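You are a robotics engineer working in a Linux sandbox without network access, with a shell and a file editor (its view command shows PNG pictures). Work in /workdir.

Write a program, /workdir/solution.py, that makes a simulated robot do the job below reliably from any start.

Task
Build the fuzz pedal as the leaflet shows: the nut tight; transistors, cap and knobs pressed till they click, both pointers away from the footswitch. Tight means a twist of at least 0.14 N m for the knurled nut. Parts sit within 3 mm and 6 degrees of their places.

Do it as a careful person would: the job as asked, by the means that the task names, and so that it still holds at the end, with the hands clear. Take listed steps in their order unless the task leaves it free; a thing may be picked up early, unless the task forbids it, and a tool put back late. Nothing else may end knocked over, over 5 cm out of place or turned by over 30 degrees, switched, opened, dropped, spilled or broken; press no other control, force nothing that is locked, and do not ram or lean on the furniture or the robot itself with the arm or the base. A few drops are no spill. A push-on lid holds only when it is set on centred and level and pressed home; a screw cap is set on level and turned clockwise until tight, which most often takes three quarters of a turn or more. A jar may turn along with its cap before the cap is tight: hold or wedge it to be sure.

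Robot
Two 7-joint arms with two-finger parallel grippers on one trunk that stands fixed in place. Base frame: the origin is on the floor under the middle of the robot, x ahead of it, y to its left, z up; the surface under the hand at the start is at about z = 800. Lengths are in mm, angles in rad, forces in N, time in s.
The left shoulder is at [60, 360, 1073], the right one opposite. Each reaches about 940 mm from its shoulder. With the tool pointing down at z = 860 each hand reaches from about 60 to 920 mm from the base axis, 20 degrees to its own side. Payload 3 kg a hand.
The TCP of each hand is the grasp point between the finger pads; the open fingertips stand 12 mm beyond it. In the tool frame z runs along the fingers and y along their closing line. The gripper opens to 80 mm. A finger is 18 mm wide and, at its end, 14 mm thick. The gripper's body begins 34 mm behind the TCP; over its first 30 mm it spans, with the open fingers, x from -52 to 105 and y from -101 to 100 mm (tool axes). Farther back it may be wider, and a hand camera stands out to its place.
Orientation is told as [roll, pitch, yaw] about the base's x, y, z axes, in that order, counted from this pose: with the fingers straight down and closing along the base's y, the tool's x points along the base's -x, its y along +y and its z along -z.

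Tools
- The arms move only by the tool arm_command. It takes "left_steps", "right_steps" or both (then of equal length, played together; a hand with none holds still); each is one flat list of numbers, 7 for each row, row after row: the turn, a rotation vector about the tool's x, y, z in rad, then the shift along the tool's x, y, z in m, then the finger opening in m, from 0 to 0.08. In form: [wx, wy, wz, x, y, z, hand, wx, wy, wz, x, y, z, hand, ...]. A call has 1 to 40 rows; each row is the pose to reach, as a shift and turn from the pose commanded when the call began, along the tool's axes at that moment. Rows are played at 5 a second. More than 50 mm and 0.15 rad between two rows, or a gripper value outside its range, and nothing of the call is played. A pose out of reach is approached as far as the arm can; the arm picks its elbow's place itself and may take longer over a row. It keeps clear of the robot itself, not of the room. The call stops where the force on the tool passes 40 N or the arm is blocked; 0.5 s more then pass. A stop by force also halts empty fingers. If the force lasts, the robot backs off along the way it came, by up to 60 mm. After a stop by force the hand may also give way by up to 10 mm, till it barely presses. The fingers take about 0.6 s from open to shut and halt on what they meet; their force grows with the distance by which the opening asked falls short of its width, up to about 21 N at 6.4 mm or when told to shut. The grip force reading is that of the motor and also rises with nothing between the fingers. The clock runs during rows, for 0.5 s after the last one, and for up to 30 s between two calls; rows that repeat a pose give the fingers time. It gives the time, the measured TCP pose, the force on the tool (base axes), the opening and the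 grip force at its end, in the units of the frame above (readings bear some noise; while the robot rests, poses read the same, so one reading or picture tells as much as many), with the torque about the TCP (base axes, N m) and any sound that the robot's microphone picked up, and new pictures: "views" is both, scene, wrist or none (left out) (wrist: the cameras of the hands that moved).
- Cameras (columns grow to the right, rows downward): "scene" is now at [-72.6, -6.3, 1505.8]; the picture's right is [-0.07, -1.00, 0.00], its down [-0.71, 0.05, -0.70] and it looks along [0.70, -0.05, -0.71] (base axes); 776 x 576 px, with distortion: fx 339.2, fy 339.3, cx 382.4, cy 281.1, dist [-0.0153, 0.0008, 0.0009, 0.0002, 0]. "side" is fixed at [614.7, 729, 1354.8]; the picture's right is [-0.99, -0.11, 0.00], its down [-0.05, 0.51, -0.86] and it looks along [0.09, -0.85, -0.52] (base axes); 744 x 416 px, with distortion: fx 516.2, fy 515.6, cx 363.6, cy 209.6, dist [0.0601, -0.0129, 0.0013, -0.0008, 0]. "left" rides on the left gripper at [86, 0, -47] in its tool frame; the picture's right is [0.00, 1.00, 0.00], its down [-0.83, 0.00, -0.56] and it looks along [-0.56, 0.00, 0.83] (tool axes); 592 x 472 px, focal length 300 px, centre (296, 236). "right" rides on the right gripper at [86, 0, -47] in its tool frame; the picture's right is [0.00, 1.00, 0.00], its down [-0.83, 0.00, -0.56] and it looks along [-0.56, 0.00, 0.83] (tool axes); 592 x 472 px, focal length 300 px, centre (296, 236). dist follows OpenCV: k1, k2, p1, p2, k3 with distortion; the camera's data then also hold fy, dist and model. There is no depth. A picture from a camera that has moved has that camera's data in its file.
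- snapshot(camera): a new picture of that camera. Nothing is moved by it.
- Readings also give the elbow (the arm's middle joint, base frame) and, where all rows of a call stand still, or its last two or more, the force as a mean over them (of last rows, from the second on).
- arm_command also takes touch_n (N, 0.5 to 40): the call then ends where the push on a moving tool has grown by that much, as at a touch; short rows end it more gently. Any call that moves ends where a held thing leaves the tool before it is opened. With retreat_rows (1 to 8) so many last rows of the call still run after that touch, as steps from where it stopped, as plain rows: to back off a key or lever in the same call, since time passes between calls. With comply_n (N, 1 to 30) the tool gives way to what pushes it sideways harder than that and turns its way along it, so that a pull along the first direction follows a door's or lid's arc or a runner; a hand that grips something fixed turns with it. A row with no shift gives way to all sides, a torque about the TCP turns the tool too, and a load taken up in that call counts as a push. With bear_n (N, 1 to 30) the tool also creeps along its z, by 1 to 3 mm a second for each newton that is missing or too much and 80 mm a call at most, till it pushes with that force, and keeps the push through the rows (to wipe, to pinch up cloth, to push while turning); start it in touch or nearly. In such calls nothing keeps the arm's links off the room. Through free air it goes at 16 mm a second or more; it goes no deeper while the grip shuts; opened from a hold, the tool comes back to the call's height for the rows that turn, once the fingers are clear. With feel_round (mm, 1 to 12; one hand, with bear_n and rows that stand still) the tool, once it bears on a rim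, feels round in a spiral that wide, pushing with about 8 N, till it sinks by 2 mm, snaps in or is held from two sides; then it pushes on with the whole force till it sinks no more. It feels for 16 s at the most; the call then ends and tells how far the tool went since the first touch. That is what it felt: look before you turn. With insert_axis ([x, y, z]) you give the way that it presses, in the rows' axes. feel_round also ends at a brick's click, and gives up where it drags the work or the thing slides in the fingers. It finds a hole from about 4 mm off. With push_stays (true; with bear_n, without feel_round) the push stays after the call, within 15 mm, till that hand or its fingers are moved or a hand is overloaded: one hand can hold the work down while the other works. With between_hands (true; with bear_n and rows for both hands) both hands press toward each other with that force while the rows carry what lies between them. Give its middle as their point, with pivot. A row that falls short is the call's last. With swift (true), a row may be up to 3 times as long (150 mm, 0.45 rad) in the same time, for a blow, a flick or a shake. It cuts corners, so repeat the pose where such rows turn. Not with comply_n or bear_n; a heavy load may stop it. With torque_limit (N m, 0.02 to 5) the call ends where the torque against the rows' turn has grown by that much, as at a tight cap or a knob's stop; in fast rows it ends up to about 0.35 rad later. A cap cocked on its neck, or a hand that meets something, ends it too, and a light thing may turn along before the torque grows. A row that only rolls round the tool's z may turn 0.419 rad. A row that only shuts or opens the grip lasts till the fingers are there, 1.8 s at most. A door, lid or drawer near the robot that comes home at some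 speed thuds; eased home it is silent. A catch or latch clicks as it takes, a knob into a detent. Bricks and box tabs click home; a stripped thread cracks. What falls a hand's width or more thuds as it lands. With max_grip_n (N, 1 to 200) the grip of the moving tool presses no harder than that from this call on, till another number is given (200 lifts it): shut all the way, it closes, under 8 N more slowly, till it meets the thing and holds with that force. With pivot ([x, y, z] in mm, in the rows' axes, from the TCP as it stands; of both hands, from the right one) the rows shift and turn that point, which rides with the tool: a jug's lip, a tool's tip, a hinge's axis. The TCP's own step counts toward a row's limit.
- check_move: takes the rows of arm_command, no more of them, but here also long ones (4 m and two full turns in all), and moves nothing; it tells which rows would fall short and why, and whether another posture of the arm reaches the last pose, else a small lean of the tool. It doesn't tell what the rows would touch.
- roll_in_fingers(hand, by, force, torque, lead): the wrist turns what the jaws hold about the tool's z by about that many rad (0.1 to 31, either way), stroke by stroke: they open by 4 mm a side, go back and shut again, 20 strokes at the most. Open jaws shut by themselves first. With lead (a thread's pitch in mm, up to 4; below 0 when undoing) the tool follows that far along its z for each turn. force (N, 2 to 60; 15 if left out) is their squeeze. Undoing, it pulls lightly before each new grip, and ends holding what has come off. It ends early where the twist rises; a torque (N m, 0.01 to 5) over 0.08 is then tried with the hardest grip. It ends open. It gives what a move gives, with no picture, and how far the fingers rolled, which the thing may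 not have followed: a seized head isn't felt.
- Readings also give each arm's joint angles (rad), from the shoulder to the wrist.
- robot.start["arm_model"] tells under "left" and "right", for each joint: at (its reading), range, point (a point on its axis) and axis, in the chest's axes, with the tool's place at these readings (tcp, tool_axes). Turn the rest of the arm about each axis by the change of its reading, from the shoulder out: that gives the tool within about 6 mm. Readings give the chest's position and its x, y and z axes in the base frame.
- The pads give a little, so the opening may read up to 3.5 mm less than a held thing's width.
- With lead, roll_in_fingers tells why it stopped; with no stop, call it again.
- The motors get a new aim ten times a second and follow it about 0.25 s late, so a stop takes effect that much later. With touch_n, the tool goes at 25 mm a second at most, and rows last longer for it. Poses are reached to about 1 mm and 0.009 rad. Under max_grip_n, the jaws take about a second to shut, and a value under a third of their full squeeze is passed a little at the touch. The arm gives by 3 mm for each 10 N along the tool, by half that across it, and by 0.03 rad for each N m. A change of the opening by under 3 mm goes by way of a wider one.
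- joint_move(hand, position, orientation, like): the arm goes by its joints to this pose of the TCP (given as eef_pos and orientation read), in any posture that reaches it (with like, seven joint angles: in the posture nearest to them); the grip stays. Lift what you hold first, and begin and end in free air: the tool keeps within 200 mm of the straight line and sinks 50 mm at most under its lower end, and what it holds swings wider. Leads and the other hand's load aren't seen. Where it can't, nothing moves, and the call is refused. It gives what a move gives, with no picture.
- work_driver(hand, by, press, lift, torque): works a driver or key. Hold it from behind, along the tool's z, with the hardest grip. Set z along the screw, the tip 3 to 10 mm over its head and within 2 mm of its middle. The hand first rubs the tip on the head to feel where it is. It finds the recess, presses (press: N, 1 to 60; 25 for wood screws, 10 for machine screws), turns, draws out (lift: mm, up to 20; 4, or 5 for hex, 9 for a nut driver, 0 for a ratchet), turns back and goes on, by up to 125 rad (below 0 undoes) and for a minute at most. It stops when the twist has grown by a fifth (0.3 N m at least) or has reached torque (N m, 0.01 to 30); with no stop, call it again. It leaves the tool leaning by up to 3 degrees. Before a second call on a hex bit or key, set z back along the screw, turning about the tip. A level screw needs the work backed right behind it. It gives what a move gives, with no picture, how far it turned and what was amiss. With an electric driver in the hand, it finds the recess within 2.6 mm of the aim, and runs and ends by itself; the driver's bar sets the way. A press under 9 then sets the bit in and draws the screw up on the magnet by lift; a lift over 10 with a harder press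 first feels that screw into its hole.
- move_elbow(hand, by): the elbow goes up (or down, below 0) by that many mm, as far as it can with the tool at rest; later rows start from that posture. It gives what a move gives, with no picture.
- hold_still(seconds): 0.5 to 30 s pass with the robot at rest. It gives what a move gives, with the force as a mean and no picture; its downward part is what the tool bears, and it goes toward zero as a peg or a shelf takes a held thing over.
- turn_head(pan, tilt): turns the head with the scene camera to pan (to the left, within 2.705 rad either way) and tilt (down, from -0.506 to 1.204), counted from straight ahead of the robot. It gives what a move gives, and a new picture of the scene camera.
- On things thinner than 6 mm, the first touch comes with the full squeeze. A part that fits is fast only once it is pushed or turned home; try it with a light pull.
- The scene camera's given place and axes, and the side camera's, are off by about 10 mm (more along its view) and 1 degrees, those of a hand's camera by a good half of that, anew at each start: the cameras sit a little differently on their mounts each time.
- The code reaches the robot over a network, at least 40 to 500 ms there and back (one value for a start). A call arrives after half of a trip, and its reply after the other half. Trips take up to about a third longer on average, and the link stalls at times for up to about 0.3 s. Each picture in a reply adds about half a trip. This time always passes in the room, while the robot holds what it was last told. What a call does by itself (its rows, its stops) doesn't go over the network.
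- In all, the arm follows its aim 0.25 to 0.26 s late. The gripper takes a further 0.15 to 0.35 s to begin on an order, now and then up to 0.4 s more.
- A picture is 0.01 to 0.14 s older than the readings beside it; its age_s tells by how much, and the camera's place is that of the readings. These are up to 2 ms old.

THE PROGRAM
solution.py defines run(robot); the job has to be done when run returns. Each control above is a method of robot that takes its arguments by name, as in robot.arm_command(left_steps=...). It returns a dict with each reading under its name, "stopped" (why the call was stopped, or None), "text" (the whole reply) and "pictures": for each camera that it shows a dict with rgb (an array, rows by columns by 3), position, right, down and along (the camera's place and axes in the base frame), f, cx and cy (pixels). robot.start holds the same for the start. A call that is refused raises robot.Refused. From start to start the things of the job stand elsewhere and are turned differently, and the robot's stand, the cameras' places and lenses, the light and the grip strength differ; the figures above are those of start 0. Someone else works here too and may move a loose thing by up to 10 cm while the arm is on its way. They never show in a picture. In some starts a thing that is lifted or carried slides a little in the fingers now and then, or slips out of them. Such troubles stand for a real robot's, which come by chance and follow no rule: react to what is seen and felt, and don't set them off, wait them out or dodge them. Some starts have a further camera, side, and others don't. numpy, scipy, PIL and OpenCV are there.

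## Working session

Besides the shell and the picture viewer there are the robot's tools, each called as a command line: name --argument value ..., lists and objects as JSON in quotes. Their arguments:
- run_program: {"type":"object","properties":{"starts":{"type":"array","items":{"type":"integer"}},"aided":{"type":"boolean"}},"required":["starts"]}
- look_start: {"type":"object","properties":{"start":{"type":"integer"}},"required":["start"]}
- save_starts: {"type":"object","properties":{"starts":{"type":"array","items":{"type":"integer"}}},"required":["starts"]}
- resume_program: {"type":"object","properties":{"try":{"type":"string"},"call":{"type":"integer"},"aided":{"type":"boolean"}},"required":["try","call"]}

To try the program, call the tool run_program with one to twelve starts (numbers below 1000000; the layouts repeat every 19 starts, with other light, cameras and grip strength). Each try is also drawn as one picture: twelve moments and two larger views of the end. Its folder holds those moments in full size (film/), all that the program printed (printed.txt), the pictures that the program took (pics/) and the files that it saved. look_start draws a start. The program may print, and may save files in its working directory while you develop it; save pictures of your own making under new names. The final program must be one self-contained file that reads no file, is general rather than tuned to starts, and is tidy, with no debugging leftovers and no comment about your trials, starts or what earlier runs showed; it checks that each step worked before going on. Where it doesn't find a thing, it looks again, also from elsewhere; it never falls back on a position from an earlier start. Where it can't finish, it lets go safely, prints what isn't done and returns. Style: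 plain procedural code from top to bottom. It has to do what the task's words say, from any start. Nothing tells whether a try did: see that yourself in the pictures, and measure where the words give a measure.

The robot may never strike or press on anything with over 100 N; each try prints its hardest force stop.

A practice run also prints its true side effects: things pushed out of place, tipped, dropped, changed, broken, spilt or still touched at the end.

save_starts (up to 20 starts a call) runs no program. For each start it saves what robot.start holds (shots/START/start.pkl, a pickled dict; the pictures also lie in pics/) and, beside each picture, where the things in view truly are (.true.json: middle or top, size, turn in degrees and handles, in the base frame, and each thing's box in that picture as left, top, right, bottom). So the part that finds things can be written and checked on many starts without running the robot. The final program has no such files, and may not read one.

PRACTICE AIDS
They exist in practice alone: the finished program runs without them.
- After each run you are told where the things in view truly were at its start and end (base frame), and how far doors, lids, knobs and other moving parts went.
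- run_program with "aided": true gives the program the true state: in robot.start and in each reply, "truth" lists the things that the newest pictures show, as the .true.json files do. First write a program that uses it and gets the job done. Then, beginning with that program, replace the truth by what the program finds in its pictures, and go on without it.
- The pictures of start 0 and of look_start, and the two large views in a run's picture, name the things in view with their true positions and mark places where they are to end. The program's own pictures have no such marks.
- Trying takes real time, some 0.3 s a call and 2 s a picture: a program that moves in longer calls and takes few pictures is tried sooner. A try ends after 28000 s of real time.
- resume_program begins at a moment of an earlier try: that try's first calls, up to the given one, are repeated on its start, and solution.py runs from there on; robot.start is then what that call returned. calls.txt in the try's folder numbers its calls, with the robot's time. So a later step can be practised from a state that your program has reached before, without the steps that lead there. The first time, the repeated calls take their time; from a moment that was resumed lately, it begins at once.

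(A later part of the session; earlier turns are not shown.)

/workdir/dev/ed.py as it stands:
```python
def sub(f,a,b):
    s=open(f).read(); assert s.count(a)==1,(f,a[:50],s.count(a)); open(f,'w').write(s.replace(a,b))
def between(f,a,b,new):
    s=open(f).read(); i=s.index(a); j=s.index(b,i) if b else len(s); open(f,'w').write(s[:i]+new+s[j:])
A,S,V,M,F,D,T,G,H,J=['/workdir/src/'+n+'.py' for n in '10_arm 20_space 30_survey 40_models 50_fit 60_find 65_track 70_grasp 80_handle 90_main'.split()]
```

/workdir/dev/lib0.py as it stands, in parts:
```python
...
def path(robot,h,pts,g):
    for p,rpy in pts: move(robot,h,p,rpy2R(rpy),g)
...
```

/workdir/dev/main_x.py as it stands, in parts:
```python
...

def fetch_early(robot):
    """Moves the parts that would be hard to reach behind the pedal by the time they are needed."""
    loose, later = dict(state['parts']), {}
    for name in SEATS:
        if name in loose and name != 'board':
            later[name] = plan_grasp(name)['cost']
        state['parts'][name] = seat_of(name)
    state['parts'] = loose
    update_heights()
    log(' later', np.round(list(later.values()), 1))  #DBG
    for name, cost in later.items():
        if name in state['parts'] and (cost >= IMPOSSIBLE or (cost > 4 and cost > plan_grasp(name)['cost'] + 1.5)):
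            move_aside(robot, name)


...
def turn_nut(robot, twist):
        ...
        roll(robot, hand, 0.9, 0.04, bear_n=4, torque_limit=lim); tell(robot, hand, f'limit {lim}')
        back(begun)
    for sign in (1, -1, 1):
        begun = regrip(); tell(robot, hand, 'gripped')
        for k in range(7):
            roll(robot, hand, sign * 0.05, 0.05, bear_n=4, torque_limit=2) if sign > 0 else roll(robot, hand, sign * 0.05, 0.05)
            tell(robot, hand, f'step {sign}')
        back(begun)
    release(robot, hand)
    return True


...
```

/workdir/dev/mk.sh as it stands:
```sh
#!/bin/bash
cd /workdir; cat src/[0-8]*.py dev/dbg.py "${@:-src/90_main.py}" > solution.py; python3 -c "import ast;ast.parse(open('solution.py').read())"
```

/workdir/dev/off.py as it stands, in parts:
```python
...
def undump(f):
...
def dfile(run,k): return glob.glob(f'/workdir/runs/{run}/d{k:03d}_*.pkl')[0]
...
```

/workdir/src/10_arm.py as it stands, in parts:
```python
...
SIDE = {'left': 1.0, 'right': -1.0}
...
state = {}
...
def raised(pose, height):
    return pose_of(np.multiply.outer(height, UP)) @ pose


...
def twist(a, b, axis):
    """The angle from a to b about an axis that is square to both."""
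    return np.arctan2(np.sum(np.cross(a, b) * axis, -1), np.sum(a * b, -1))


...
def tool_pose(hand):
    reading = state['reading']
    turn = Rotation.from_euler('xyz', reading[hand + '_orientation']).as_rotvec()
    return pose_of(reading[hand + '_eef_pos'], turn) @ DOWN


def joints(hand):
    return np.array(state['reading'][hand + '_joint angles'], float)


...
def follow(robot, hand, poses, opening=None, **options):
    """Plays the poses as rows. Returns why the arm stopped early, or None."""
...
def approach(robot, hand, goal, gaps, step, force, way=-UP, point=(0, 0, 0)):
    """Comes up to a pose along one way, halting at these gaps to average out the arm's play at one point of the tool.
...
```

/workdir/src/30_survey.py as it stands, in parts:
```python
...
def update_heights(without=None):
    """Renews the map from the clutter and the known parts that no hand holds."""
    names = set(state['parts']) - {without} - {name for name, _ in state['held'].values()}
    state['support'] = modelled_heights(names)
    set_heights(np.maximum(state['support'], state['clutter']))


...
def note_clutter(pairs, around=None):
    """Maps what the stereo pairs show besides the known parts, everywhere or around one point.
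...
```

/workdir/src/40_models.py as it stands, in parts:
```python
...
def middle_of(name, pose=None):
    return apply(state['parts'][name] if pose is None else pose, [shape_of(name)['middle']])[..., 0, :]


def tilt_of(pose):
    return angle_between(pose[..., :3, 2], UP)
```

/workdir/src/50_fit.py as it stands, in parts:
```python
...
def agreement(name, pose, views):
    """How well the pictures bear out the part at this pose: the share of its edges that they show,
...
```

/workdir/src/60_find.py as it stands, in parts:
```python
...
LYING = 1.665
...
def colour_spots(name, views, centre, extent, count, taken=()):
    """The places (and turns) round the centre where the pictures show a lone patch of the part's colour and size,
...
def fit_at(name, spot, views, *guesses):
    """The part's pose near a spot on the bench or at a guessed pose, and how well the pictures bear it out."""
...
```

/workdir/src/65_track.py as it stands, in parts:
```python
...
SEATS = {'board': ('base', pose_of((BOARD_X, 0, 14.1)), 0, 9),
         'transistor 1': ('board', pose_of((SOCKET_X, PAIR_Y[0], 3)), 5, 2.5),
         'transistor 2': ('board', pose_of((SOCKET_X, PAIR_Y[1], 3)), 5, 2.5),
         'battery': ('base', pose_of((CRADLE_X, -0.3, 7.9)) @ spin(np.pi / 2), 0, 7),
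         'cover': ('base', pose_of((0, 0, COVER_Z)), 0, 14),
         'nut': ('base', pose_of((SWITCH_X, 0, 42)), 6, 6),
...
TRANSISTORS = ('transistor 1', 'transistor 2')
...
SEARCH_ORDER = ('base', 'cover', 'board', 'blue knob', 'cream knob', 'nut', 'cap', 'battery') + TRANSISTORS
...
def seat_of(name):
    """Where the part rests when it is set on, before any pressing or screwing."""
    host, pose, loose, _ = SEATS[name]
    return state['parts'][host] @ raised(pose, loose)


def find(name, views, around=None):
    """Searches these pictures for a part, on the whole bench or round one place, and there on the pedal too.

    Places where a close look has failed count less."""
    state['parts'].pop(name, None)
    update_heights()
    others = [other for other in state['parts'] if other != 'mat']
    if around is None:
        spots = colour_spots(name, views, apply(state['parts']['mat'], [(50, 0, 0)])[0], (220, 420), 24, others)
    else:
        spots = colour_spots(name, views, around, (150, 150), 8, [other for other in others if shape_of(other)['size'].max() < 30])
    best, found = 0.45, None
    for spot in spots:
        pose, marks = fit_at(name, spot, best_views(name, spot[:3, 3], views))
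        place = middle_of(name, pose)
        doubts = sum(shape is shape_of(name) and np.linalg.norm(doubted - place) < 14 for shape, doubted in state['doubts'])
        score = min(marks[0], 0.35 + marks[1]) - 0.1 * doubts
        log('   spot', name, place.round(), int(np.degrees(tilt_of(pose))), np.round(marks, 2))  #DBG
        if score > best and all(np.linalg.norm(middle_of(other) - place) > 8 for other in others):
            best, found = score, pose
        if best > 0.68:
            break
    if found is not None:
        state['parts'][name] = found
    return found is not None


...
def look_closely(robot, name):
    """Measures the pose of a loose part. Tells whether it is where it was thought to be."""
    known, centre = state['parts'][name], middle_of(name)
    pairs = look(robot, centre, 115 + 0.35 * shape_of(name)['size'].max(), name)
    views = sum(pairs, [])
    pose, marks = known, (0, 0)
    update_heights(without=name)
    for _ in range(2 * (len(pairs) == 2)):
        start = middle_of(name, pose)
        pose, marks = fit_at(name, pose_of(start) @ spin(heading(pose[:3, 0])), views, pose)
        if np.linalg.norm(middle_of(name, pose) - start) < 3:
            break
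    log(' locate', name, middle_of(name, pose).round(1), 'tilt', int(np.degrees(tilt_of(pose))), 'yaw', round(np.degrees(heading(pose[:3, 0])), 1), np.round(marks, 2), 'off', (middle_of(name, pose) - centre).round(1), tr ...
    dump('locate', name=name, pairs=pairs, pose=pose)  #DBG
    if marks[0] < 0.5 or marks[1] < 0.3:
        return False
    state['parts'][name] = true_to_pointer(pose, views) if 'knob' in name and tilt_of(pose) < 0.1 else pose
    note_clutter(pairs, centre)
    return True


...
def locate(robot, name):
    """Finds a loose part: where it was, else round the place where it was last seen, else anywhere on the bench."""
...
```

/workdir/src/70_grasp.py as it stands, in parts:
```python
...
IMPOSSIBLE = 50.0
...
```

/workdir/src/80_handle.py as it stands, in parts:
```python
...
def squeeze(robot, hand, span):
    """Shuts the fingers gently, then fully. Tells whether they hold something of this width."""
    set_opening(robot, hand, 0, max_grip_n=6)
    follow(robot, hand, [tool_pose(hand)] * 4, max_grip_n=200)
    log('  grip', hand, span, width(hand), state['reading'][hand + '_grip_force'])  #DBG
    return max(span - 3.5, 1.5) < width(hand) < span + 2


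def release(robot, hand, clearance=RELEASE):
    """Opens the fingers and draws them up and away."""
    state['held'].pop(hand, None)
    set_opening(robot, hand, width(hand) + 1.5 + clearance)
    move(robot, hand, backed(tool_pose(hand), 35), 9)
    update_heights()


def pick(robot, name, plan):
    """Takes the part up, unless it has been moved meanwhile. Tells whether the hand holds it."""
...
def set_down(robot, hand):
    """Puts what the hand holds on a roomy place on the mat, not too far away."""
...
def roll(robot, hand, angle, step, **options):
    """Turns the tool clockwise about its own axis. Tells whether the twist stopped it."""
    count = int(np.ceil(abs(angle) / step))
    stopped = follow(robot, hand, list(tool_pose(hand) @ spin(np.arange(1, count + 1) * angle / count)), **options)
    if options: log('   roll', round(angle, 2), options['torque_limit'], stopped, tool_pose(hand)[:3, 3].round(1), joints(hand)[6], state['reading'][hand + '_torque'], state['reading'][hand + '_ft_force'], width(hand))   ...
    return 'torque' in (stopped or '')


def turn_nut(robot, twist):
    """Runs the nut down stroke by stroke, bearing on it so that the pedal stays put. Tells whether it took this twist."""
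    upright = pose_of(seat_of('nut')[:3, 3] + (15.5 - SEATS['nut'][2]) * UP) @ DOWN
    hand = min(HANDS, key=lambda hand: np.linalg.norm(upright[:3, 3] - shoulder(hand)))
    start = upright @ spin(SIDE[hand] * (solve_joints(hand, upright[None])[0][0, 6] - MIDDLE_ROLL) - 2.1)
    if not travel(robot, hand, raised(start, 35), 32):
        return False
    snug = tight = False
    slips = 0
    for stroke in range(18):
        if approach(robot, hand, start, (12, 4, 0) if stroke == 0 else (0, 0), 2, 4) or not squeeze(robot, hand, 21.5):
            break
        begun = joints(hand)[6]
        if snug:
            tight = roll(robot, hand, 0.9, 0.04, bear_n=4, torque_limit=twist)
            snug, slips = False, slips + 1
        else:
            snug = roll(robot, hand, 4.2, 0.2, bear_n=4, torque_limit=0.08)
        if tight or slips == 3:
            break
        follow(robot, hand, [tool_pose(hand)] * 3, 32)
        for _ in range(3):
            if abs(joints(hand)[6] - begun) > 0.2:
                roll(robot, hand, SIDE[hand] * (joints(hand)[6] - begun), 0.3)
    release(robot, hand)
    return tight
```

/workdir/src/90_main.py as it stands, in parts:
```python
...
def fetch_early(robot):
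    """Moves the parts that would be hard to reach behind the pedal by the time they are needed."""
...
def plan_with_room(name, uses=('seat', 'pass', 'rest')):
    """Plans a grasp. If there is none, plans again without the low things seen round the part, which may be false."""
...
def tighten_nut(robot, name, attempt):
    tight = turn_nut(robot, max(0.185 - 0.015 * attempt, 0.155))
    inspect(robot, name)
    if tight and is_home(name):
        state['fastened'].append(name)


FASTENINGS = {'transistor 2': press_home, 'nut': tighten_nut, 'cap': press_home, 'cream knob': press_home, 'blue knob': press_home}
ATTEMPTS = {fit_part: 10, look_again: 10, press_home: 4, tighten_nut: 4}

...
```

```bash
cd /workdir; for r in 037_start0 037_start11; do echo $r; W=190 dev/L $r | grep " X \|heard\|press\|inspect cap\|lowered\|peck\|travel\|assembly" | sed 's/stopped in row//; s/TRUE//g; s/\.0,/,/g' | awk '/X stroke/{c++; if(c<8) next} {print}' | cut -c1-130; done
```

```text
037_start0
212 lowered  13 TOUCH [ 0.04 -0.13 1.03]  [648, -1, 846.0] y-90.0 t0
225 assembly 0.78 [-0.2 0.1 -0.2] [614.7 -0.1 812. ] 0.1 1  [615, 0, 846.0] y-90.0 t0
316 lowered None [ 0.13 -0.21 -0.28]  [615, 0, 837.0] y-90.0 t0
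338 assembly 0.67 [ 0.3 -0.1 -0. ] [615. -0.2 812. ] -0.0 1  [615, 0, 846.0] y-90.0 t0
400 lowered  8 (TOUCH [-0.51 0.45 0.66]  [555, 1, 865.0] y67.0 t0
413 assembly 0.69 [ 0.3 0.2 -0.1] [615.3 0. 812. ] -0.5 1  [615, 0, 846.0] y-90.0 t0
545 X stroke q7 -2.552 Tz -0.02 -0.02 Fz 3.2 w 20.9 nut  [555, 0, 860.0] y-49.0 t0 cover y-90.0 t0
560 X stroke q7 0.379 Tz 0.02 0.02 Fz 3.6 w 21.7 nut  [555, 0, 859.0] y-106.0 t0 cover y-90.0 t0
573 X stroke q7 0.374 Tz 0.02 0.02 Fz 3.5 w 20.4 nut  [555, 0, 859.0] y-163.0 t0 cover y-90.0 t0
586 X stroke q7 0.382 Tz -0.01 -0.01 Fz 4.5 w 21.3 nut  [555, 0, 859.0] y140.0 t0 cover y-90.0 t0
600 X stroke q7 0.38 Tz 0.0 0.0 Fz 3.2 w 20.5 nut  [555, 0, 859.0] y88.0 t0 cover y-90.0 t0
611 X stroke q7 1.061 Tz -0.02 -0.02 Fz 0.1 w 21.1 nut  [555, 0, 859.0] y74.0 t0 cover y-90.0 t0
618 X gripped q7 1.299 Tz -0.02 -0.02 Fz -0.1 w 20.6 nut  [555, 0, 859.0] y74.0 t0 cover y-90.0 t0
620 X limit 0.1 q7 1.197 Tz -0.05 -0.05 Fz 1.2 w 20.6 nut  [555, 0, 859.0] y68.0 t0 cover y-90.0 t0
627 X gripped q7 1.304 Tz -0.01 -0.01 Fz 0.1 w 21.0 nut  [555, 0, 859.0] y68.0 t0 cover y-90.0 t0
630 X limit 0.14 q7 1.086 Tz -0.06 -0.06 Fz 0.9 w 20.7 nut  [555, 0, 859.0] y62.0 t0 cover y-90.0 t0
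637 X gripped q7 1.302 Tz 0.0 0.0 Fz 2.7 w 21.4 nut  [555, 0, 859.0] y63.0 t0 cover y-90.0 t0
640 X limit 0.185 q7 1.026 Tz -0.09 -0.09 Fz 0.3 w 20.5 nut  [555, 0, 859.0] y59.0 t0 cover y-90.0 t0
647 X gripped q7 1.297 Tz -0.01 -0.01 Fz 0.7 w 21.2 nut  [555, 0, 859.0] y59.0 t0 cover y-90.0 t0
651 X limit 0.185 q7 1.012 Tz -0.09 -0.09 Fz 0.6 w 20.5 nut  [555, 0, 859.0] y58.0 t0 cover y-90.0 t0
658 X gripped q7 1.295 Tz -0.01 -0.01 Fz 0.0 w 21.2 nut  [555, 0, 859.0] y58.0 t0 cover y-90.0 t0
661 X limit 0.23 q7 0.948 Tz -0.01 -0.01 Fz 0.0 w 20.8 nut  [555, 0, 859.0] y55.0 t0 cover y-90.0 t0
669 X gripped q7 1.302 Tz 0.0 0.0 Fz -0.2 w 20.8 nut  [555, 0, 859.0] y55.0 t0 cover y-90.0 t0
670 X step 1 q7 1.262 Tz 0.12 0.12 Fz 4.4 w 21.0 nut  [555, 0, 859.0] y55.0 t0 cover y-90.0 t0
671 X step 1 q7 1.215 Tz 0.05 0.05 Fz 3.2 w 21.1 nut  [555, 0, 859.0] y55.0 t0 cover y-90.0 t0
672 X step 1 q7 1.161 Tz 0.03 0.03 Fz 5.0 w 20.8 nut  [555, 0, 859.0] y55.0 t0 cover y-90.0 t0
673 X step 1 q7 1.121 Tz 0.06 0.06 Fz 3.9 w 20.7 nut  [555, 0, 859.0] y55.0 t0 cover y-90.0 t0
674 X step 1 q7 1.072 Tz 0.02 0.02 Fz 4.8 w 20.5 nut  [555, 0, 859.0] y55.0 t0 cover y-90.0 t0
675 X step 1 q7 1.028 Tz 0.02 0.02 Fz 3.4 w 20.4 nut  [555, 0, 859.0] y55.0 t0 cover y-90.0 t0
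676 X step 1 q7 0.986 Tz 0.09 0.09 Fz 4.9 w 20.4 nut  [555, 0, 859.0] y55.0 t0 cover y-90.0 t0
684 X gripped q7 1.297 Tz 0.0 0.0 Fz 0.1 w 21.2 nut  [555, 0, 859.0] y55.0 t0 cover y-90.0 t0
685 X step -1 q7 1.34 Tz -0.05 -0.05 Fz -0.2 w 21.3 nut  [555, 0, 859.0] y55.0 t0 cover y-90.0 t0
686 X step -1 q7 1.391 Tz -0.03 -0.03 Fz -0.3 w 21.2 nut  [555, 0, 859.0] y55.0 t0 cover y-90.0 t0
687 X step -1 q7 1.442 Tz -0.05 -0.05 Fz 1.0 w 20.9 nut  [555, 0, 859.0] y55.0 t0 cover y-90.0 t0
688 X step -1 q7 1.485 Tz 0.03 0.03 Fz -1.2 w 20.8 nut  [555, 0, 859.0] y55.0 t0 cover y-90.0 t0
689 X step -1 q7 1.527 Tz -0.07 -0.07 Fz 0.6 w 20.5 nut  [555, 0, 859.0] y55.0 t0 cover y-90.0 t0
690 X step -1 q7 1.573 Tz -0.15 -0.15 Fz 1.1 w 20.5 nut  [555, 0, 859.0] y55.0 t0 cover y-90.0 t0
690 X step -1 q7 1.62 Tz -0.1 -0.1 Fz -0.2 w 20.5 nut  [555, 0, 859.0] y58.0 t0 cover y-90.0 t0
698 X gripped q7 1.307 Tz -0.01 -0.01 Fz -0.6 w 21.3 nut  [555, 0, 859.0] y58.0 t0 cover y-90.0 t0
699 X step 1 q7 1.264 Tz 0.07 0.07 Fz 1.8 w 21.3 nut  [555, 0, 859.0] y57.0 t0 cover y-90.0 t0
700 X step 1 q7 1.213 Tz 0.05 0.05 Fz 4.0 w 21.1 nut  [555, 0, 859.0] y57.0 t0 cover y-90.0 t0
701 X step 1 q7 1.169 Tz 0.02 0.02 Fz 3.6 w 21.0 nut  [555, 0, 859.0] y57.0 t0 cover y-90.0 t0
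702 X step 1 q7 1.126 Tz 0.03 0.03 Fz 3.3 w 20.7 nut  [555, 0, 859.0] y57.0 t0 cover y-90.0 t0
703 X step 1 q7 1.08 Tz -0.02 -0.02 Fz 2.6 w 20.4 nut  [555, 0, 859.0] y57.0 t0 cover y-90.0 t0
704 X step 1 q7 1.035 Tz 0.08 0.08 Fz 4.9 w 20.3 nut  [555, 0, 859.0] y57.0 t0 cover y-90.0 t0
705 X step 1 q7 0.99 Tz 0.14 0.14 Fz 2.5 w 20.3 nut  [555, 0, 859.0] y57.0 t0 cover y-90.0 t0
726 assembly 0.58 [-0.8 -0.8 0.5] [614.4 -0.8 812. ] -1.1 3  [615, -1, 846.0] y-91.0 t0
800 lowered  12 TOUCH [ 0.36 -0.01 1.03]  [555, 0, 880.0] y-102.0 t1
800 pressed None [ 0.32 -0.04 1.03]
817 assembly 0.65 [-0.7 1. -0.1] [613.8 0.2 812. ] -0.0 1  [615, -1, 846.0] y-91.0 t0
817 inspect cap [ 0.8 -0.2 0.3] [ -2.5 0.7 -147.6] [ 0.81 0.71 318.22] True  [555, 0, 880.0] y-102.0 t0
817 STEP press_home cap 0
817 press ('cap',) right (array([[-0. , 0.53]]), 2.967338788221856e-11)
837 heard: snap
837 pressed  25 TOUCH [ 0.17 -0.11 -5.32] [-0.3, 0.1, 0.7]
860 assembly 0.66 [0.5 0. 0.2] [614.2 0.2 812. ] -0.2 1  [615, -1, 846.0] y-91.0 t0
860 inspect cap [ 0.7 -0.3 -0.6] [ -1.2 -0.3 -147.4] [ 0.8 0.74 330.42] True  [555, 0, 878.0] y-102.0 t0
037_start11
203 lowered  13 TOUCH [-0.15 0.07 0.54]  [647, -50, 846.0] y-90.0 t0
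215 assembly 0.73 [-0.3 0.1 -0.6] [614.5 -49.9 812. ] 0.1 1  [615, -50, 846.0] y-90.0 t0
282 lowered None [ 0.16 -0.15 -0.9 ]  [615, -50, 837.0] y-90.0 t0
299 assembly 0.7 [ 0.1 -0. -0.9] [614.7 -49.9 812. ] -0.1 1  [615, -50, 846.0] y-90.0 t0
349 lowered  9 (TOUCH [-0.03 0.04 -0.61]  [555, -50, 865.0] y-112.0 t0
362 assembly 0.78 [-0. 0.5 -0.5] [614.7 -49.4 812. ] -0.2 1  [615, -50, 846.0] y-90.0 t0
488 X stroke q7 1.312 Tz -0.01 -0.01 Fz 5.5 w 21.4 nut  [555, -49, 860.0] y122.0 t0 cover y-90.0 t0
504 X stroke q7 -1.648 Tz 0.03 0.03 Fz 2.3 w 20.7 nut  [555, -49, 859.0] y66.0 t0 cover y-90.0 t0
517 X stroke q7 -1.646 Tz -0.01 -0.01 Fz 3.2 w 21.2 nut  [555, -49, 859.0] y8.0 t0 cover y-90.0 t0
530 X stroke q7 -1.641 Tz 0.02 0.02 Fz 3.3 w 20.9 nut  [555, -49, 859.0] y-48.0 t0 cover y-90.0 t0
543 X stroke q7 -1.635 Tz 0.04 0.04 Fz 4.6 w 20.5 nut  [555, -48, 859.0] y-105.0 t0 cover y-90.0 t0
552 X stroke q7 -2.517 Tz 0.0 0.0 Fz -0.5 w 21.1 nut  [555, -49, 859.0] y-107.0 t0 cover y-90.0 t0
558 X gripped q7 -2.546 Tz -0.03 -0.03 Fz -1.0 w 21.2 nut  [555, -49, 859.0] y-107.0 t0 cover y-90.0 t0
560 X limit 0.1 q7 -2.436 Tz -0.06 -0.06 Fz 0.1 w 21.2 nut  [555, -49, 859.0] y-113.0 t0 cover y-90.0 t0
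567 X gripped q7 -2.541 Tz 0.01 0.01 Fz 0.3 w 21.3 nut  [555, -49, 859.0] y-113.0 t0 cover y-90.0 t0
568 X limit 0.14 q7 -2.457 Tz -0.07 -0.07 Fz 1.7 w 21.3 nut  [555, -49, 859.0] y-119.0 t0 cover y-90.0 t0
575 X gripped q7 -2.548 Tz 0.02 0.02 Fz 0.0 w 20.9 nut  [555, -49, 859.0] y-118.0 t0 cover y-90.0 t0
577 X limit 0.185 q7 -2.468 Tz -0.05 -0.05 Fz 0.8 w 20.9 nut  [555, -49, 859.0] y-124.0 t0 cover y-90.0 t0
583 X gripped q7 -2.545 Tz 0.01 0.01 Fz 0.3 w 20.6 nut  [555, -49, 859.0] y-124.0 t0 cover y-90.0 t0
585 X limit 0.185 q7 -2.538 Tz -0.04 -0.04 Fz -0.3 w 20.6 nut  [555, -49, 859.0] y-125.0 t0 cover y-90.0 t0
591 X gripped q7 -2.539 Tz 0.03 0.03 Fz 0.4 w 20.5 nut  [555, -49, 859.0] y-125.0 t0 cover y-90.0 t0
593 X limit 0.23 q7 -2.494 Tz -0.01 -0.01 Fz 0.9 w 20.5 nut  [555, -49, 859.0] y-128.0 t0 cover y-90.0 t0
599 X gripped q7 -2.543 Tz 0.03 0.03 Fz -0.2 w 20.5 nut  [555, -49, 859.0] y-127.0 t0 cover y-90.0 t0
600 X step 1 q7 -2.499 Tz 0.17 0.17 Fz 4.3 w 20.5 nut  [555, -49, 859.0] y-128.0 t0 cover y-90.0 t0
601 X step 1 q7 -2.456 Tz 0.2 0.2 Fz 4.6 w 20.6 nut  [555, -49, 859.0] y-128.0 t0 cover y-90.0 t0
602 X step 1 q7 -2.41 Tz 0.18 0.18 Fz 1.5 w 20.7 nut  [554, -49, 859.0] y-130.0 t0 cover y-91.0 t0
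603 X step 1 q7 -2.367 Tz 0.2 0.2 Fz 5.2 w 21.0 nut  [554, -49, 859.0] y-130.0 t0 cover y-91.0 t0
604 X step 1 q7 -2.32 Tz 0.17 0.17 Fz 2.4 w 20.9 nut  [554, -49, 859.0] y-130.0 t0 cover y-91.0 t0
605 X step 1 q7 -2.278 Tz 0.17 0.17 Fz 4.0 w 21.0 nut  [554, -49, 859.0] y-130.0 t0 cover y-91.0 t0
606 X step 1 q7 -2.227 Tz 0.1 0.1 Fz 4.1 w 21.0 nut  [554, -49, 859.0] y-131.0 t0 cover y-91.0 t0
614 X gripped q7 -2.532 Tz -0.02 -0.02 Fz -0.5 w 20.5 nut  [554, -49, 859.0] y-131.0 t0 cover y-91.0 t0
615 X step -1 q7 -2.578 Tz -0.16 -0.16 Fz -0.1 w 20.5 nut  [554, -49, 859.0] y-128.0 t0 cover y-90.0 t0
615 X step -1 q7 -2.621 Tz -0.13 -0.13 Fz 0.1 w 20.5 nut  [554, -49, 859.0] y-125.0 t0 cover y-90.0 t0
616 X step -1 q7 -2.665 Tz -0.11 -0.11 Fz 0.9 w 20.5 nut  [554, -49, 859.0] y-122.0 t0 cover y-90.0 t0
617 X step -1 q7 -2.712 Tz -0.13 -0.13 Fz 0.3 w 20.5 nut  [554, -49, 859.0] y-119.0 t0 cover y-90.0 t0
618 X step -1 q7 -2.756 Tz -0.08 -0.08 Fz 0.4 w 20.5 nut  [554, -49, 859.0] y-117.0 t0 cover y-90.0 t0
619 X step -1 q7 -2.805 Tz -0.06 -0.06 Fz 3.0 w 20.5 nut  [554, -49, 859.0] y-114.0 t0 cover y-90.0 t0
620 X step -1 q7 -2.852 Tz -0.05 -0.05 Fz 0.2 w 20.5 nut  [554, -49, 859.0] y-110.0 t0 cover y-90.0 t0
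628 X gripped q7 -2.534 Tz -0.01 -0.01 Fz 0.1 w 21.5 nut  [554, -49, 859.0] y-111.0 t0 cover y-90.0 t0
628 X step 1 q7 -2.494 Tz 0.07 0.07 Fz 2.7 w 21.5 nut  [554, -49, 859.0] y-113.0 t0 cover y-90.0 t0
629 X step 1 q7 -2.452 Tz 0.09 0.09 Fz 5.9 w 21.5 nut  [554, -49, 859.0] y-116.0 t0 cover y-90.0 t0
630 X step 1 q7 -2.403 Tz 0.1 0.1 Fz 2.6 w 21.5 nut  [554, -49, 859.0] y-119.0 t0 cover y-90.0 t0
631 X step 1 q7 -2.361 Tz 0.11 0.11 Fz 3.5 w 21.5 nut  [554, -49, 859.0] y-119.0 t0 cover y-90.0 t0
632 X step 1 q7 -2.314 Tz 0.06 0.06 Fz 5.7 w 21.1 nut  [554, -49, 859.0] y-119.0 t0 cover y-90.0 t0
633 X step 1 q7 -2.271 Tz 0.05 0.05 Fz 3.0 w 21.1 nut  [554, -49, 859.0] y-119.0 t0 cover y-90.0 t0
634 X step 1 q7 -2.224 Tz 0.04 0.04 Fz 4.9 w 21.0 nut  [554, -49, 859.0] y-119.0 t0 cover y-90.0 t0
651 assembly 0.73 [-0.8 1.1 -0.3] [613.8 -48.4 812. ] -0.3 1  [614, -50, 846.0] y-91.0 t0
697 lowered  13 TOUCH [-0.29 -0.66 0.12]  [554, -49, 880.0] y169.0 t1
697 pressed None [-0.33 -0.62 0.12]
713 assembly 0.67 [ 0.2 0. -1. ] [614. -48.3 812. ] -0.3 1  [614, -50, 846.0] y-91.0 t0
713 inspect cap [-0.3 -0.6 -0.4] [-0.4 2.3 4. ] [ 0.8 0.71 313.08] True  [554, -49, 880.0] y169.0 t0
713 STEP press_home cap 0
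713 press ('cap',) right (array([[-0. , 0.53]]), 2.967338788221856e-11)
733 heard: snap
733 pressed  24 TOUCH [ 0.21 -0.51 -4.72] [-0.4, 0.4, 0.7]
746 assembly 0.78 [ 0. 0. -0.2] [614. -48.3 812. ] -0.4 1  [614, -50, 846.0] y-91.0 t0
746 inspect cap [-0.1 -0.9 -1.4] [1.1 1.9 6.4] [ 0.77 0.68 290.58] True  [554, -49, 878.0] y169.0 t0
```

```bash
cd /workdir; grep dump runs/037_start0/log.txt | awk '{printf "%s:%s:%s ", $1,$4,$NF}'; echo; grep dump runs/037_start11/log.txt | awk '{printf "%s:%s:%s ", $1,$4,$NF}'; echo; for d in runs/036_start*; do grep dump $d/log.txt | tail -1 | awk '{printf "%s/%s ", $1,$NF}'; done; echo; grep -c snapshot runs/036_start190/calls.txt; awk '{print $4}' runs/036_start190/calls.txt | sort | uniq -c
```

```text
109:survey:234 161:locate:291 175:locate:318 190:over:337 204:held:360 225:inspect:393 247:locate:431 265:search:453 281:locate:476 292:over:494 308:held:520 338:inspect:557 364:locate:587 379:over:612 394:held:646 413:inspect:678 726:inspect:1471 753:locate:1501 771:over:1531 793:held:1573 817:inspect:1613 860:inspect:1659 
102:survey:212 146:locate:257 160:locate:282 182:over:309 196:held:332 215:inspect:363 233:locate:389 252:over:417 273:held:460 299:inspect:497 314:locate:519 326:over:533 343:held:554 362:inspect:582 651:inspect:1306 666:locate:1334 675:over:1352 690:held:1377 713:inspect:1419 746:inspect:1469 
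1519/3069 823/2165 1903/4243 1489/3143 1666/3575 1372/3325 1332/3175 536/1841 966/2367 1355/3228 1389/3181 1456/3162 
147
    499 arm_command
     27 move_elbow
    147 snapshot
```

```bash
cd /workdir; cat > /tmp/e4.py <<'E'
exec(open('/workdir/dev/ed.py').read())
between(H,"    snug = tight = False\n","    release(robot, hand)\n    return tight",'''    snug = tight = False
    for stroke in range(16):
        if approach(robot, hand, start, (12, 4, 0) if stroke == 0 else (0, 0), 2, 4) or not squeeze(robot, hand, 21.5):
            break
        if snug:
            tight = roll(robot, hand, 0.64, 0.04, bear_n=4, torque_limit=twist)
            if tight:
                roll(robot, hand, 0.2, 0.04, bear_n=4)
            break
        begun = joints(hand)[6]
        snug = roll(robot, hand, 4.2, 0.2, bear_n=4, torque_limit=0.08)
        follow(robot, hand, [tool_pose(hand)] * 3, 32)
        for _ in range(3):
            if abs(joints(hand)[6] - begun) > 0.2:
                roll(robot, hand, SIDE[hand] * (joints(hand)[6] - begun), 0.3)
''')
sub(H,"options['torque_limit'], stopped","options.get('torque_limit'), stopped")
sub(H,'''Tells whether it took this twist."""''','''Tells whether it took this twist.

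    The last stroke is slow, and goes on a little beyond the twist for a margin."""''')
sub(J,"max(0.185 - 0.015 * attempt, 0.155)","max(0.185 - 0.008 * attempt, 0.16)")
sub(J,"tighten_nut: 4}","tighten_nut: 6}")
E
python3 /tmp/e4.py; dev/mk.sh; cat dev/t_map.py; cat > dev/t_x.py <<'E'
exec(open('/workdir/dev/off.py').read())
exec(open('/workdir/src/90_main.py').read())
np.set_printoptions(precision=1,suppress=True,linewidth=220)
log=lambda *a:print('  ',*a)
def move_aside(robot,name):
    p=plan_with_room(name,['rest']); print('   ASIDE',name,round(p['cost'],1))
for run in sorted(glob.glob('/workdir/runs/036_start*'))[int(sys.argv[1])::2]:
    run=os.path.basename(run); d=undump(dfile(run,1)); state['misses']=[]; t=time.time()
    pairs=d['pairs']; names=[n for n in SEARCH_ORDER]
    for n in TRANSISTORS: state['parts'].pop(n,None)
    log=lambda *a:None
    for n in TRANSISTORS: find(n,d['views'])
    log=lambda *a:print('  ',*a)
    state['clutter'][:]=0; note_clutter(pairs)
    print(run,[middle_of(n).round() if n in state['parts'] else n for n in TRANSISTORS],round(time.time()-t)); t=time.time()
    fetch_early(None); print('   t',round(time.time()-t),flush=True)
E
export OMP_NUM_THREADS=1; (python3 dev/t_x.py 0 > dev/o1.txt 2>&1 & python3 dev/t_x.py 1 > dev/o2.txt 2>&1; wait); cat dev/o1.txt dev/o2.txt
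```

```text
# t_map.py run:k:name ... -> height maps round the part + a picture
exec(open('/workdir/dev/off.py').read())
log=lambda *a:None
ims=[]
for a in sys.argv[1:]:
    run,k,name=a.split(':'); name=name.replace('_',' ')
    d=undump(dfile(run,int(k))); update_heights(without=name); c=middle_of(name); i,j=cells(c); R=170
    Hh=np.pad(np.maximum(state['clutter'],state['support']),R,constant_values=800)[i:i+2*R,j:j+2*R][::-1,::-1]
    im=cv2.applyColorMap(np.uint8(np.clip(np.sqrt((Hh-800).clip(0))*22,0,255)),cv2.COLORMAP_TURBO)[:,:,::-1].copy()
    cv2.circle(im,(R,R),int(shape_of(name)['size'].max()/2),(255,255,255),1); cv2.putText(im,a[9:],(3,12),0,0.4,(255,255,255))
    v=min(d['views'],key=lambda v:-v['given'][2,3]) 
    ims+=[im,draw2(v,[],c,150,2*R)]
tile(ims,4)
Still running in the background as job /tmp/bash_jobs.1000/a20bb365adf1 (pid 8765).
```

```bash
cd /workdir; cat dev/o1.txt dev/o2.txt | sed 's/array//g'
```

```text
036_start190 [([ 556., -246.,  820.]), ([509.,  32., 808.])] 25
    later [ 0.6  0.6  5.3  0.   0.7 11.4  0.7  1. ]
   t 47
036_start193 [([667., -47., 820.]), ([857., 124., 808.])] 69
    later [ 0.1  0.5  6.6  0.   0.5 10.9  0.5  0.3]
   t 45
036_start196 [([ 619., -103.,  820.]), ([ 550., -173.,  808.])] 17
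    later [ 0.1  0.2  5.2  0.   0.8 10.7  6.4  5.4]
   t 66
036_start200 [([ 730., -311.,  820.]), ([ 835., -179.,  808.])] 17
    later [0.5 0.2 5.3 0.7 1.8 0.2 5.9 1.4]
   t 37
036_start204 [([591., 112., 808.]), ([ 966., -330.,  806.])] 77
    later [ 0.1 50.  23.9  0.   0.5 11.5  0.4  6.5]
    NO PLAN transistor 2 50.0
   ASIDE transistor 2 50.0
   t 99
036_start206 [([762.,   6., 820.]), ([ 824., -271.,  808.])] 24
    later [ 0.2  5.   6.   0.   0.5 11.9  0.4  1.2]
   ASIDE transistor 2 9.1
   t 59
036_start192 [([ 717., -107.,  820.]), ([ 940., -172.,  805.])] 16
    later [ 0.2  9.5  0.7  1.3 50.  11.6  0.8  4.3]
   ASIDE nut 6.1
   t 65
036_start194 [([ 848., -242.,  820.]), ([656., -50., 808.])] 17
    later [ 1.6  0.6  9.1  0.1 50.   1.1  1.5  6. ]
   ASIDE nut 9.6
   t 47
036_start198 [([ 788., -265.,  820.]), ([ 615., -277.,  820.])] 18
    later [ 0.2  0.1  0.4  0.1  1.9  0.3 50.   6.2]
    NO PLAN cream knob 50.0
   ASIDE cream knob 50.0
   t 44
036_start202 [([846.,  34., 808.]), ([ 847., -268.,  808.])] 58
    later [ 0.6  0.9  6.   0.   1.  11.6  0.5  1.1]
   t 44
036_start205 [([ 682., -182.,  820.]), ([ 730., -183.,  820.])] 17
    later [ 0.8  1.5 15.7  1.1  0.5  5.7  0.3  9.4]
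   t 53
036_start208 [([761., -57., 820.]), ([ 769., -250.,  820.])] 16
    later [ 0.3  3.4  2.1  0.1  1.4 50.   0.8  5.4]
   ASIDE cap 10.1
   t 45
```

```bash
cd /workdir; cat > dev/t_x.py <<'E'
exec(open('/workdir/dev/off.py').read())
np.set_printoptions(precision=2,suppress=True,linewidth=220)
log=lambda *a:print(*a[2:],end=' | ')
run=sys.argv[1]; d=undump(dfile(run,1)); print(run,[(middle_of(n).round(),np.degrees(tilt_of(state['parts'][n])).round()) for n in TRANSISTORS])
state['parts'].pop('transistor 2'); find('transistor 2',d['views']); print()
E
export OMP_NUM_THREADS=1; (python3 dev/t_x.py 036_start204 > dev/o1.txt 2>&1 & python3 dev/t_x.py 036_start193 > dev/o2.txt 2>&1; wait); cat dev/o1.txt dev/o2.txt; grep -h "locate transistor" runs/036_start204/log.txt | head -3 | cut -c1-170
```

```text
036_start204 [(array([591., 112., 808.]), np.float64(0.0)), (array([ 876., -174.,  805.]), np.float64(95.0))]
[ 876. -174.  805.] 95 [  0.65   0.59 162.35] | [ 870. -119.  808.] 35 [ 0.45  0.58 93.6 ] | [ 861. -253.  810.] 82 [  0.46   0.59 102.09] | [879. -79. 812.] 38 [  0.5    0.64 122.55] | [876. 344. 811.] 95 [  0.45   0.74 136.3 ] | [ 861. -213.  810.] 95 [ 0.5   0.53 95.16] | [ 624. -230.  805.] 30 [  0.48   0.9  189.52] | [ 804. -230.  804.] 38 [  0.32   0.89 124.02] | [972. 383. 812.] 95 [ 0.53  0.55 93.03] | [ 902. -250.  805.] 95 [ 0.55  0.28 31.17] | [901. -50. 812.] 95 [  0.73   0.87 108.15] | [ 902. -210.  805.] 95 [ 0.56  0.24 21.5 ] | [ 636. -205.  821.] 14 [ 0.4   0.51 45.08] | [906. -39. 807.] 36 [  0.   0. -inf] | [ 944. -377.  809.] 59 [  0.46   0.73 148.77] | [782. -67. 834.] 55 [  0.58   0.75 150.  ] | [ 971. -310.  805.] 31 [  0.62   0.44 105.16] | [930. 213. 812.] 0 [  0.55   0.11 -24.48] | [969.  79. 806.] 29 [  0.32   0.3  -45.98] | [911.  47.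 806.] 46 [  0.3    0.33 -43.04] | [ 850. -207.  810.] 37 [ 0.48  0.54 91.17] | [879. 377. 806.] 46 [  0.37   0.82 145.77] | [ 966. -330.  806.] 29 [  0.67   0.5  140.26] | [934. 380. 805.] 21 [  0.53   0.69 161.61] | 
036_start193 [(array([667., -47., 820.]), np.float64(0.0)), (array([857., 124., 808.]), np.float64(0.0))]
[ 624. -179.  806.] 35 [  0.49   0.91 196.59] | [ 855. -178.  809.] 147 [ 0.4   0.52 44.58] | [ 862. -203.  807.] 82 [ 0.44  0.54 74.1 ] | [875. 391. 805.] 0 [  0.48   0.61 105.6 ] | [857. 124. 808.] 0 [  0.67   0.54 156.4 ] | [858. -44. 812.] 31 [ 0.44  0.42 38.03] | [ 845. -179.  807.] 95 [ 0.37  0.51 38.44] | [876. 449. 811.] 22 [ 0.39  0.53 46.75] | [880. -13. 805.] 31 [ 0.51  0.47 55.08] | [880. 417. 806.] 45 [  0.33   0.83 126.46] | [921. -42. 805.] 82 [ 0.59  0.14 -0.77] | [892. -72. 805.] 95 [  0.51   0.16 -19.56] | [ 897. -170.  807.] 83 [ 0.65  0.28 67.42] | [ 903. -198.  805.] 95 [ 0.53  0.19 -7.52] | [939. 408. 811.] 51 [ 0.33  0.71 83.93] | [788.  77. 820.] 16 [ 0.25  0.74 71.42] | [895. 393. 806.] 32 [  0.39   0.71 115.9 ] | [928. 413. 816.] 22 [ 0.37  0.68 91.92] | [905. 444. 808.] 112 [ 0.4   0.52 50.48] | [680. 395. 817.] 39 [  0.31   0.34 -27.52] | [937. 474. 810.] 39 [  0.39   0.29 -21.24] | [ 945. -161.  808.] 17 [  0.4    0.2  -49.57] | [ 795. -177.  808.] 47 [  0.25   0.83 101.64] | [ 884. -308.  808.] 14 [  0.28   0.91 140.42] | 
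229  locate transistor 2 [ 877.  -173.8  805.4] tilt 95 yaw -37.0 [  0.72   0.52 140.04] off [ 1.3  0.6 -0. ] TRUE [877.0, -175.0, 806.0] y135.0 t95
345  locate transistor 1 [590.6 111.8 808. ] tilt 0 yaw -3.8 [  0.75   0.54 140.81] off [-0.3 -0.4  0. ] TRUE [591.0, 112.0, 808.0] y-84.0 t0
434  locate transistor 2 [ 877.  -174.   805.4] tilt 95 yaw 178.8 [  0.74   0.52 146.  ] off [-0.  -0.2  0. ] TRUE [877.0, -175.0, 806.0] y135.0 t95
```

```bash
cd /workdir; cat > dev/t_x.py <<'E'
exec(open('/workdir/dev/off.py').read())
np.set_printoptions(precision=2,suppress=True,linewidth=220)
log=lambda *a:None
if sys.argv[1]=='true':
  import collections; R=collections.defaultdict(list)
  for f in sorted(glob.glob('/workdir/runs/036_start*/d*_locate_*.pkl')):
    d=undump(f); n=d['name']; m=agreement(n,d['pose'],d['views']); R[n[:5]].append((round(m[0],2),round(m[1],2),f[23:26]+':'+f[28:31]))
  for k,v in R.items(): print(k,len(v),[(float(a),float(b),c) for a,b,c in sorted(v)[:7]],'\n    col',[(float(a),float(b),c) for a,b,c in sorted(v,key=lambda x:x[1])[:7]])
else:
  for run,pat in (('036_start204','transistor2'),('036_start192','transistor2'),('036_start206','transistor2'),('036_start200','transistor2'),('036_start202','transistor2')):
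    f=sorted(glob.glob(f'/workdir/runs/{run}/d*_locate_{pat}.pkl'))[0]; d=undump(f); n=d['name']; c=middle_of(n,d['pose']); state['parts']['transistor 1']=d['pose']; state['parts'].pop(n); update_heights()
    out=[]
    for s in colour_spots(n,d['views'],c,(70,70),7,['transistor 1']):
        p,m=fit_at(n,s,d['views']); out.append((middle_of(n,p).round().astype(int).tolist(),int(np.degrees(tilt_of(p))),np.round(m,2).tolist()))
    print(run,c.round(),np.round(agreement('transistor 1',d['pose'],d['views']),2),sorted(out,key=lambda o:-min(o[2][0],o[2][1]+.35))[:4])
E
export OMP_NUM_THREADS=1; (python3 dev/t_x.py true > dev/o1.txt 2>&1 & python3 dev/t_x.py false > dev/o2.txt 2>&1; wait); cat dev/o1.txt dev/o2.txt | tr -d "'"
```

```text
base 12 [(0.63, 0.9, 193:002), (0.66, 0.9, 205:002), (0.67, 0.91, 194:002), (0.7, 0.91, 196:002), (0.7, 0.91, 200:002), (0.7, 0.91, 202:002), (0.71, 0.91, 204:002)] 
    col [(0.76, 0.9, 192:002), (0.63, 0.9, 193:002), (0.66, 0.9, 205:002), (0.78, 0.9, 206:002), (0.67, 0.91, 194:002), (0.7, 0.91, 196:002), (0.76, 0.91, 198:002)]
board 14 [(0.64, 0.77, 193:003), (0.72, 0.77, 194:004), (0.73, 0.77, 200:006), (0.75, 0.76, 192:008), (0.75, 0.78, 192:005), (0.76, 0.79, 196:003), (0.77, 0.76, 204:004)] 
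    col [(0.75, 0.76, 192:008), (0.79, 0.76, 200:003), (0.77, 0.76, 204:004), (0.77, 0.76, 206:003), (0.64, 0.77, 193:003), (0.72, 0.77, 194:004), (0.73, 0.77, 200:006)]
trans 50 [(0.49, 0.23, 202:019), (0.49, 0.72, 194:016), (0.53, 0.21, 202:013), (0.54, 0.66, 192:031), (0.56, 0.64, 192:040), (0.56, 0.67, 192:019), (0.57, 0.21, 202:012)] 
    col [(0.58, 0.19, 202:003), (0.57, 0.21, 202:012), (0.53, 0.21, 202:013), (0.59, 0.23, 202:017), (0.49, 0.23, 202:019), (0.6, 0.24, 202:015), (0.73, 0.55, 204:015)]
batte 26 [(0.27, 0.2, 193:020), (0.3, 0.2, 193:021), (0.55, 0.74, 198:024), (0.59, 0.68, 193:017), (0.6, 0.82, 193:023), (0.61, 0.72, 196:020), (0.61, 0.73, 196:023)] 
    col [(0.27, 0.2, 193:020), (0.3, 0.2, 193:021), (0.71, 0.58, 194:024), (0.66, 0.58, 205:016), (0.68, 0.61, 190:016), (0.74, 0.62, 194:026), (0.73, 0.63, 194:029)]
cover 9 [(0.74, 0.84, 196:040), (0.75, 0.83, 198:028), (0.76, 0.81, 193:033), (0.77, 0.78, 208:021), (0.79, 0.85, 200:027), (0.82, 0.77, 205:023), (0.82, 0.82, 190:023)] 
    col [(0.82, 0.77, 205:023), (0.77, 0.78, 208:021), (0.76, 0.81, 193:033), (0.82, 0.82, 190:023), (0.9, 0.83, 194:037), (0.75, 0.83, 198:028), (0.74, 0.84, 196:040)]
nut 20 [(0.66, 0.56, 200:031), (0.72, 0.64, 193:037), (0.72, 0.67, 192:003), (0.77, 0.64, 190:027), (0.8, 0.61, 198:032), (0.8, 0.62, 194:042), (0.8, 0.62, 194:048)] 
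    col [(0.85, 0.54, 205:027), (0.66, 0.56, 200:031), (0.87, 0.58, 196:044), (0.82, 0.61, 194:041), (0.83, 0.61, 194:052), (0.81, 0.61, 194:054), (0.83, 0.61, 194:056)]
cap 23 [(0.61, 0.84, 193:045), (0.66, 0.82, 193:054), (0.66, 0.82, 198:037), (0.66, 0.84, 193:048), (0.7, 0.7, 193:051), (0.71, 0.8, 193:042), (0.72, 0.77, 200:037)] 
    col [(0.81, 0.64, 208:035), (0.8, 0.64, 208:039), (0.81, 0.65, 208:030), (0.8, 0.65, 208:041), (0.88, 0.65, 208:045), (0.83, 0.66, 190:033), (0.87, 0.66, 208:031)]
cream 15 [(0.0, 0.0, 198:003), (0.0, 0.0, 198:005), (0.0, 0.0, 198:006), (0.0, 0.0, 198:007), (0.16, 0.0, 200:043), (0.53, 0.76, 198:009), (0.64, 0.66, 193:059)] 
    col [(0.0, 0.0, 198:003), (0.0, 0.0, 198:005), (0.0, 0.0, 198:006), (0.0, 0.0, 198:007), (0.16, 0.0, 200:043), (0.64, 0.66, 193:059), (0.69, 0.69, 200:041)]
blue  11 [(0.63, 0.74, 190:042), (0.65, 0.87, 193:067), (0.67, 0.88, 193:064), (0.67, 0.88, 198:045), (0.68, 0.78, 196:060), (0.68, 0.93, 205:045), (0.72, 0.82, 205:043)] 
    col [(0.63, 0.74, 190:042), (0.68, 0.78, 196:060), (0.72, 0.82, 205:043), (0.65, 0.87, 193:067), (0.67, 0.88, 193:064), (0.67, 0.88, 198:045), (0.77, 0.9, 200:050)]
036_start204 [ 877. -174.  805.] [  0.72   0.57 149.97] [([902, -211, 806], 79, [0.61, 0.3, 45.4]), ([928, -127, 805], 95, [0.53, 0.39, 41.64]), ([858, -211, 811], 51, [0.45, 0.38, 19.54]), ([850, -208, 803], 107, [0.44, 0.35, 7.81])]
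036_start192 [ 941. -172.  805.] [  0.61   0.67 133.23] [([941, -172, 805], 95, [0.64, 0.63, 88.38]), ([993, -205, 805], 95, [0.43, 0.24, -18.72]), ([934, -200, 808], 25, [0.38, 0.4, 2.28]), ([942, -242, 806], 83, [0.37, 0.3, -23.54])]
036_start206 [ 825. -272.  808.] [  0.68   0.61 134.13] [([860, -312, 810], 166, [0.47, 0.35, 14.73]), ([825, -275, 809], 95, [0.46, 0.26, -2.76]), ([846, -218, 805], 95, [0.39, 0.29, -17.22]), ([845, -307, 807], 29, [0.36, 0.3, -24.39])]
036_start200 [ 835. -179.  808.] [  0.67   0.64 142.45] [([906, -227, 812], 95, [0.48, 0.38, 11.53]), ([906, -227, 809], 69, [0.47, 0.36, 8.46]), ([787, -124, 820], 47, [0.45, 0.86, 130.83]), ([774, -115, 841], 0, [0.45, 0.54, 44.07])]
036_start202 [ 903. -310.  807.] [0.58 0.19 7.72] [([847, -267, 808], 0, [0.72, 0.46, 120.9]), ([901, -351, 805], 95, [0.58, 0.19, 11.77]), ([907, -304, 812], 136, [0.5, 0.17, -10.59]), ([846, -311, 808], 37, [0.44, 0.25, -14.16])]
```

```bash
cd /workdir; cat > /tmp/e5.py <<'E'
exec(open('/workdir/dev/ed.py').read())
sub(T,"marks[0] < 0.5 or marks[1] < 0.3:","marks[0] < 0.48 or marks[1] < 0.38:")
sub(T,"        score = min(marks[0], 0.35 + marks[1]) - 0.1 * doubts\n","        leaning = min(tilt_of(pose), abs(tilt_of(pose) - LYING)) > 0.2\n        score = min(marks[0], 0.35 + marks[1]) - 0.1 * doubts - 0.06 * leaning * (name in TRANSISTORS)\n")
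between(J,"    for _ in range(3):\n        if locate(robot, name):","def fetch_early",'''    for _ in range(3):
        plan = plan_with_room(name, ['rest']) if locate(robot, name) else {'cost': IMPOSSIBLE}
        log(' ASIDE', name, plan['cost'])  #DBG
        if plan['cost'] >= IMPOSSIBLE:
            return
        if pick(robot, name, plan):
            set_down(robot, plan['hand'])
            return


''')
sub(J,"        state['parts'][name] = seat_of(name)\n    state['parts'] = loose","        state['parts'][name] = raised(seat_of(name), -SEATS[name][2])\n    state['parts'] = loose")
E
python3 /tmp/e5.py; dev/mk.sh; sed -n '1,60p' runs/036_start198/log.txt | sed 's/np.float64//g; s/np.int64//g; s/  */ /g' | grep -v dump | cut -c1-200 | grep -v "spot \(tr\|ba\|bo\|co\|nu\|ca\|bl\)" | head -24
```

```text
58 elbow right [-13. 67. 12.] [-7. 39. 4.] 0.5 1.3 [-0.29 0.63 0.58] [-0.12 0.58 0.35]
116 elbow left [-30. -62. 27.] [-15. -31. 8.] 1.1 1.6 [-0.02 1.05 0.78] [0.18 0.93 0.37]
135 spot cream knob [603. 174. 808.] 0 [ 0.67 0.57 354.86]
135 spot cream knob [632. 107. 829.] 44 [ 0.46 0.51 146.8 ]
135 spot cream knob [ 716. -273. 815.] 0 [ 0.45 0.28 -12.97]
135 spot cream knob [ 934. -525. 817.] 43 [ 0.72 0.44 209.33]
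135 survey [('base', 715, -100, 846, 0), ('cove', 779, 113, 829, 0), ('boar', 759, -200, 840, 0), ('blue', 857, 47, 808, 0), ('crea', 934, -525, 817, 43), ('nut', 845, -100, 805, 0), ('cap', 716, -273
171 elbow left [ 14. -161. 29.] [ 13. -69. 5.] 0.3 1.4 [ 0.35 -0.99 -0.44] [ 0. -0.9 -0.2]
184 elbow right [-30. 77. 21.] [-15. 39. 5.] 0.6 1.4 [-0.14 0.81 0.68] [0.09 0.71 0.36]
186 locate base [ 714.7 -100. 846. ] tilt 0 yaw 0.1 [ 0.76 0.92 4318.15] off [ 0.2 0.1 -0. ] TRUE [715.0, -100.0, 846.0] y-90.0 t0
186 locate cream knob [ 934.4 -525.1 816.7] tilt 43 yaw 50.9 [0 0] off [0. 0. 0.] TRUE [857.0, 47.0, 808.0] y-158.0 t0
235 spot cream knob [1001. -657. 817.] 18 [ 0.68 0.32 157.68]
235 spot cream knob [1051. -653. 815.] 139 [ 0.61 0.42 143.38]
235 spot cream knob [1008. -610. 815.] 92 [ 0.64 0.24 71.59]
235 spot cream knob [ 981. -573. 813.] 33 [ 0.68 0.23 98.87]
235 spot cream knob [1051. -613. 813.] 94 [ 0.66 0.21 71.35]
235 spot cream knob [ 983. -504. 813.] 137 [ 0.65 0.25 73.13]
235 spot cream knob [1036. -502. 810.] 147 [ 0.68 0.17 53.9 ]
235 spot cream knob [1007. -573. 817.] 131 [ 0.63 0.23 58.92]
235 locate cream knob [1000.6 -656.8 816.8] tilt 18 yaw -140.1 [0 0] off [0. 0. 0.] TRUE [857.0, 47.0, 808.0] y-158.0 t0
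235 spot cream knob [1001. -657. 817.] 18 [ 0.68 0.32 157.68]
235 spot cream knob [1051. -653. 815.] 139 [ 0.61 0.42 143.38]
235 spot cream knob [1008. -610. 815.] 92 [ 0.64 0.24 71.59]
235 spot cream knob [ 981. -573. 813.] 33 [ 0.68 0.23 98.87]
```

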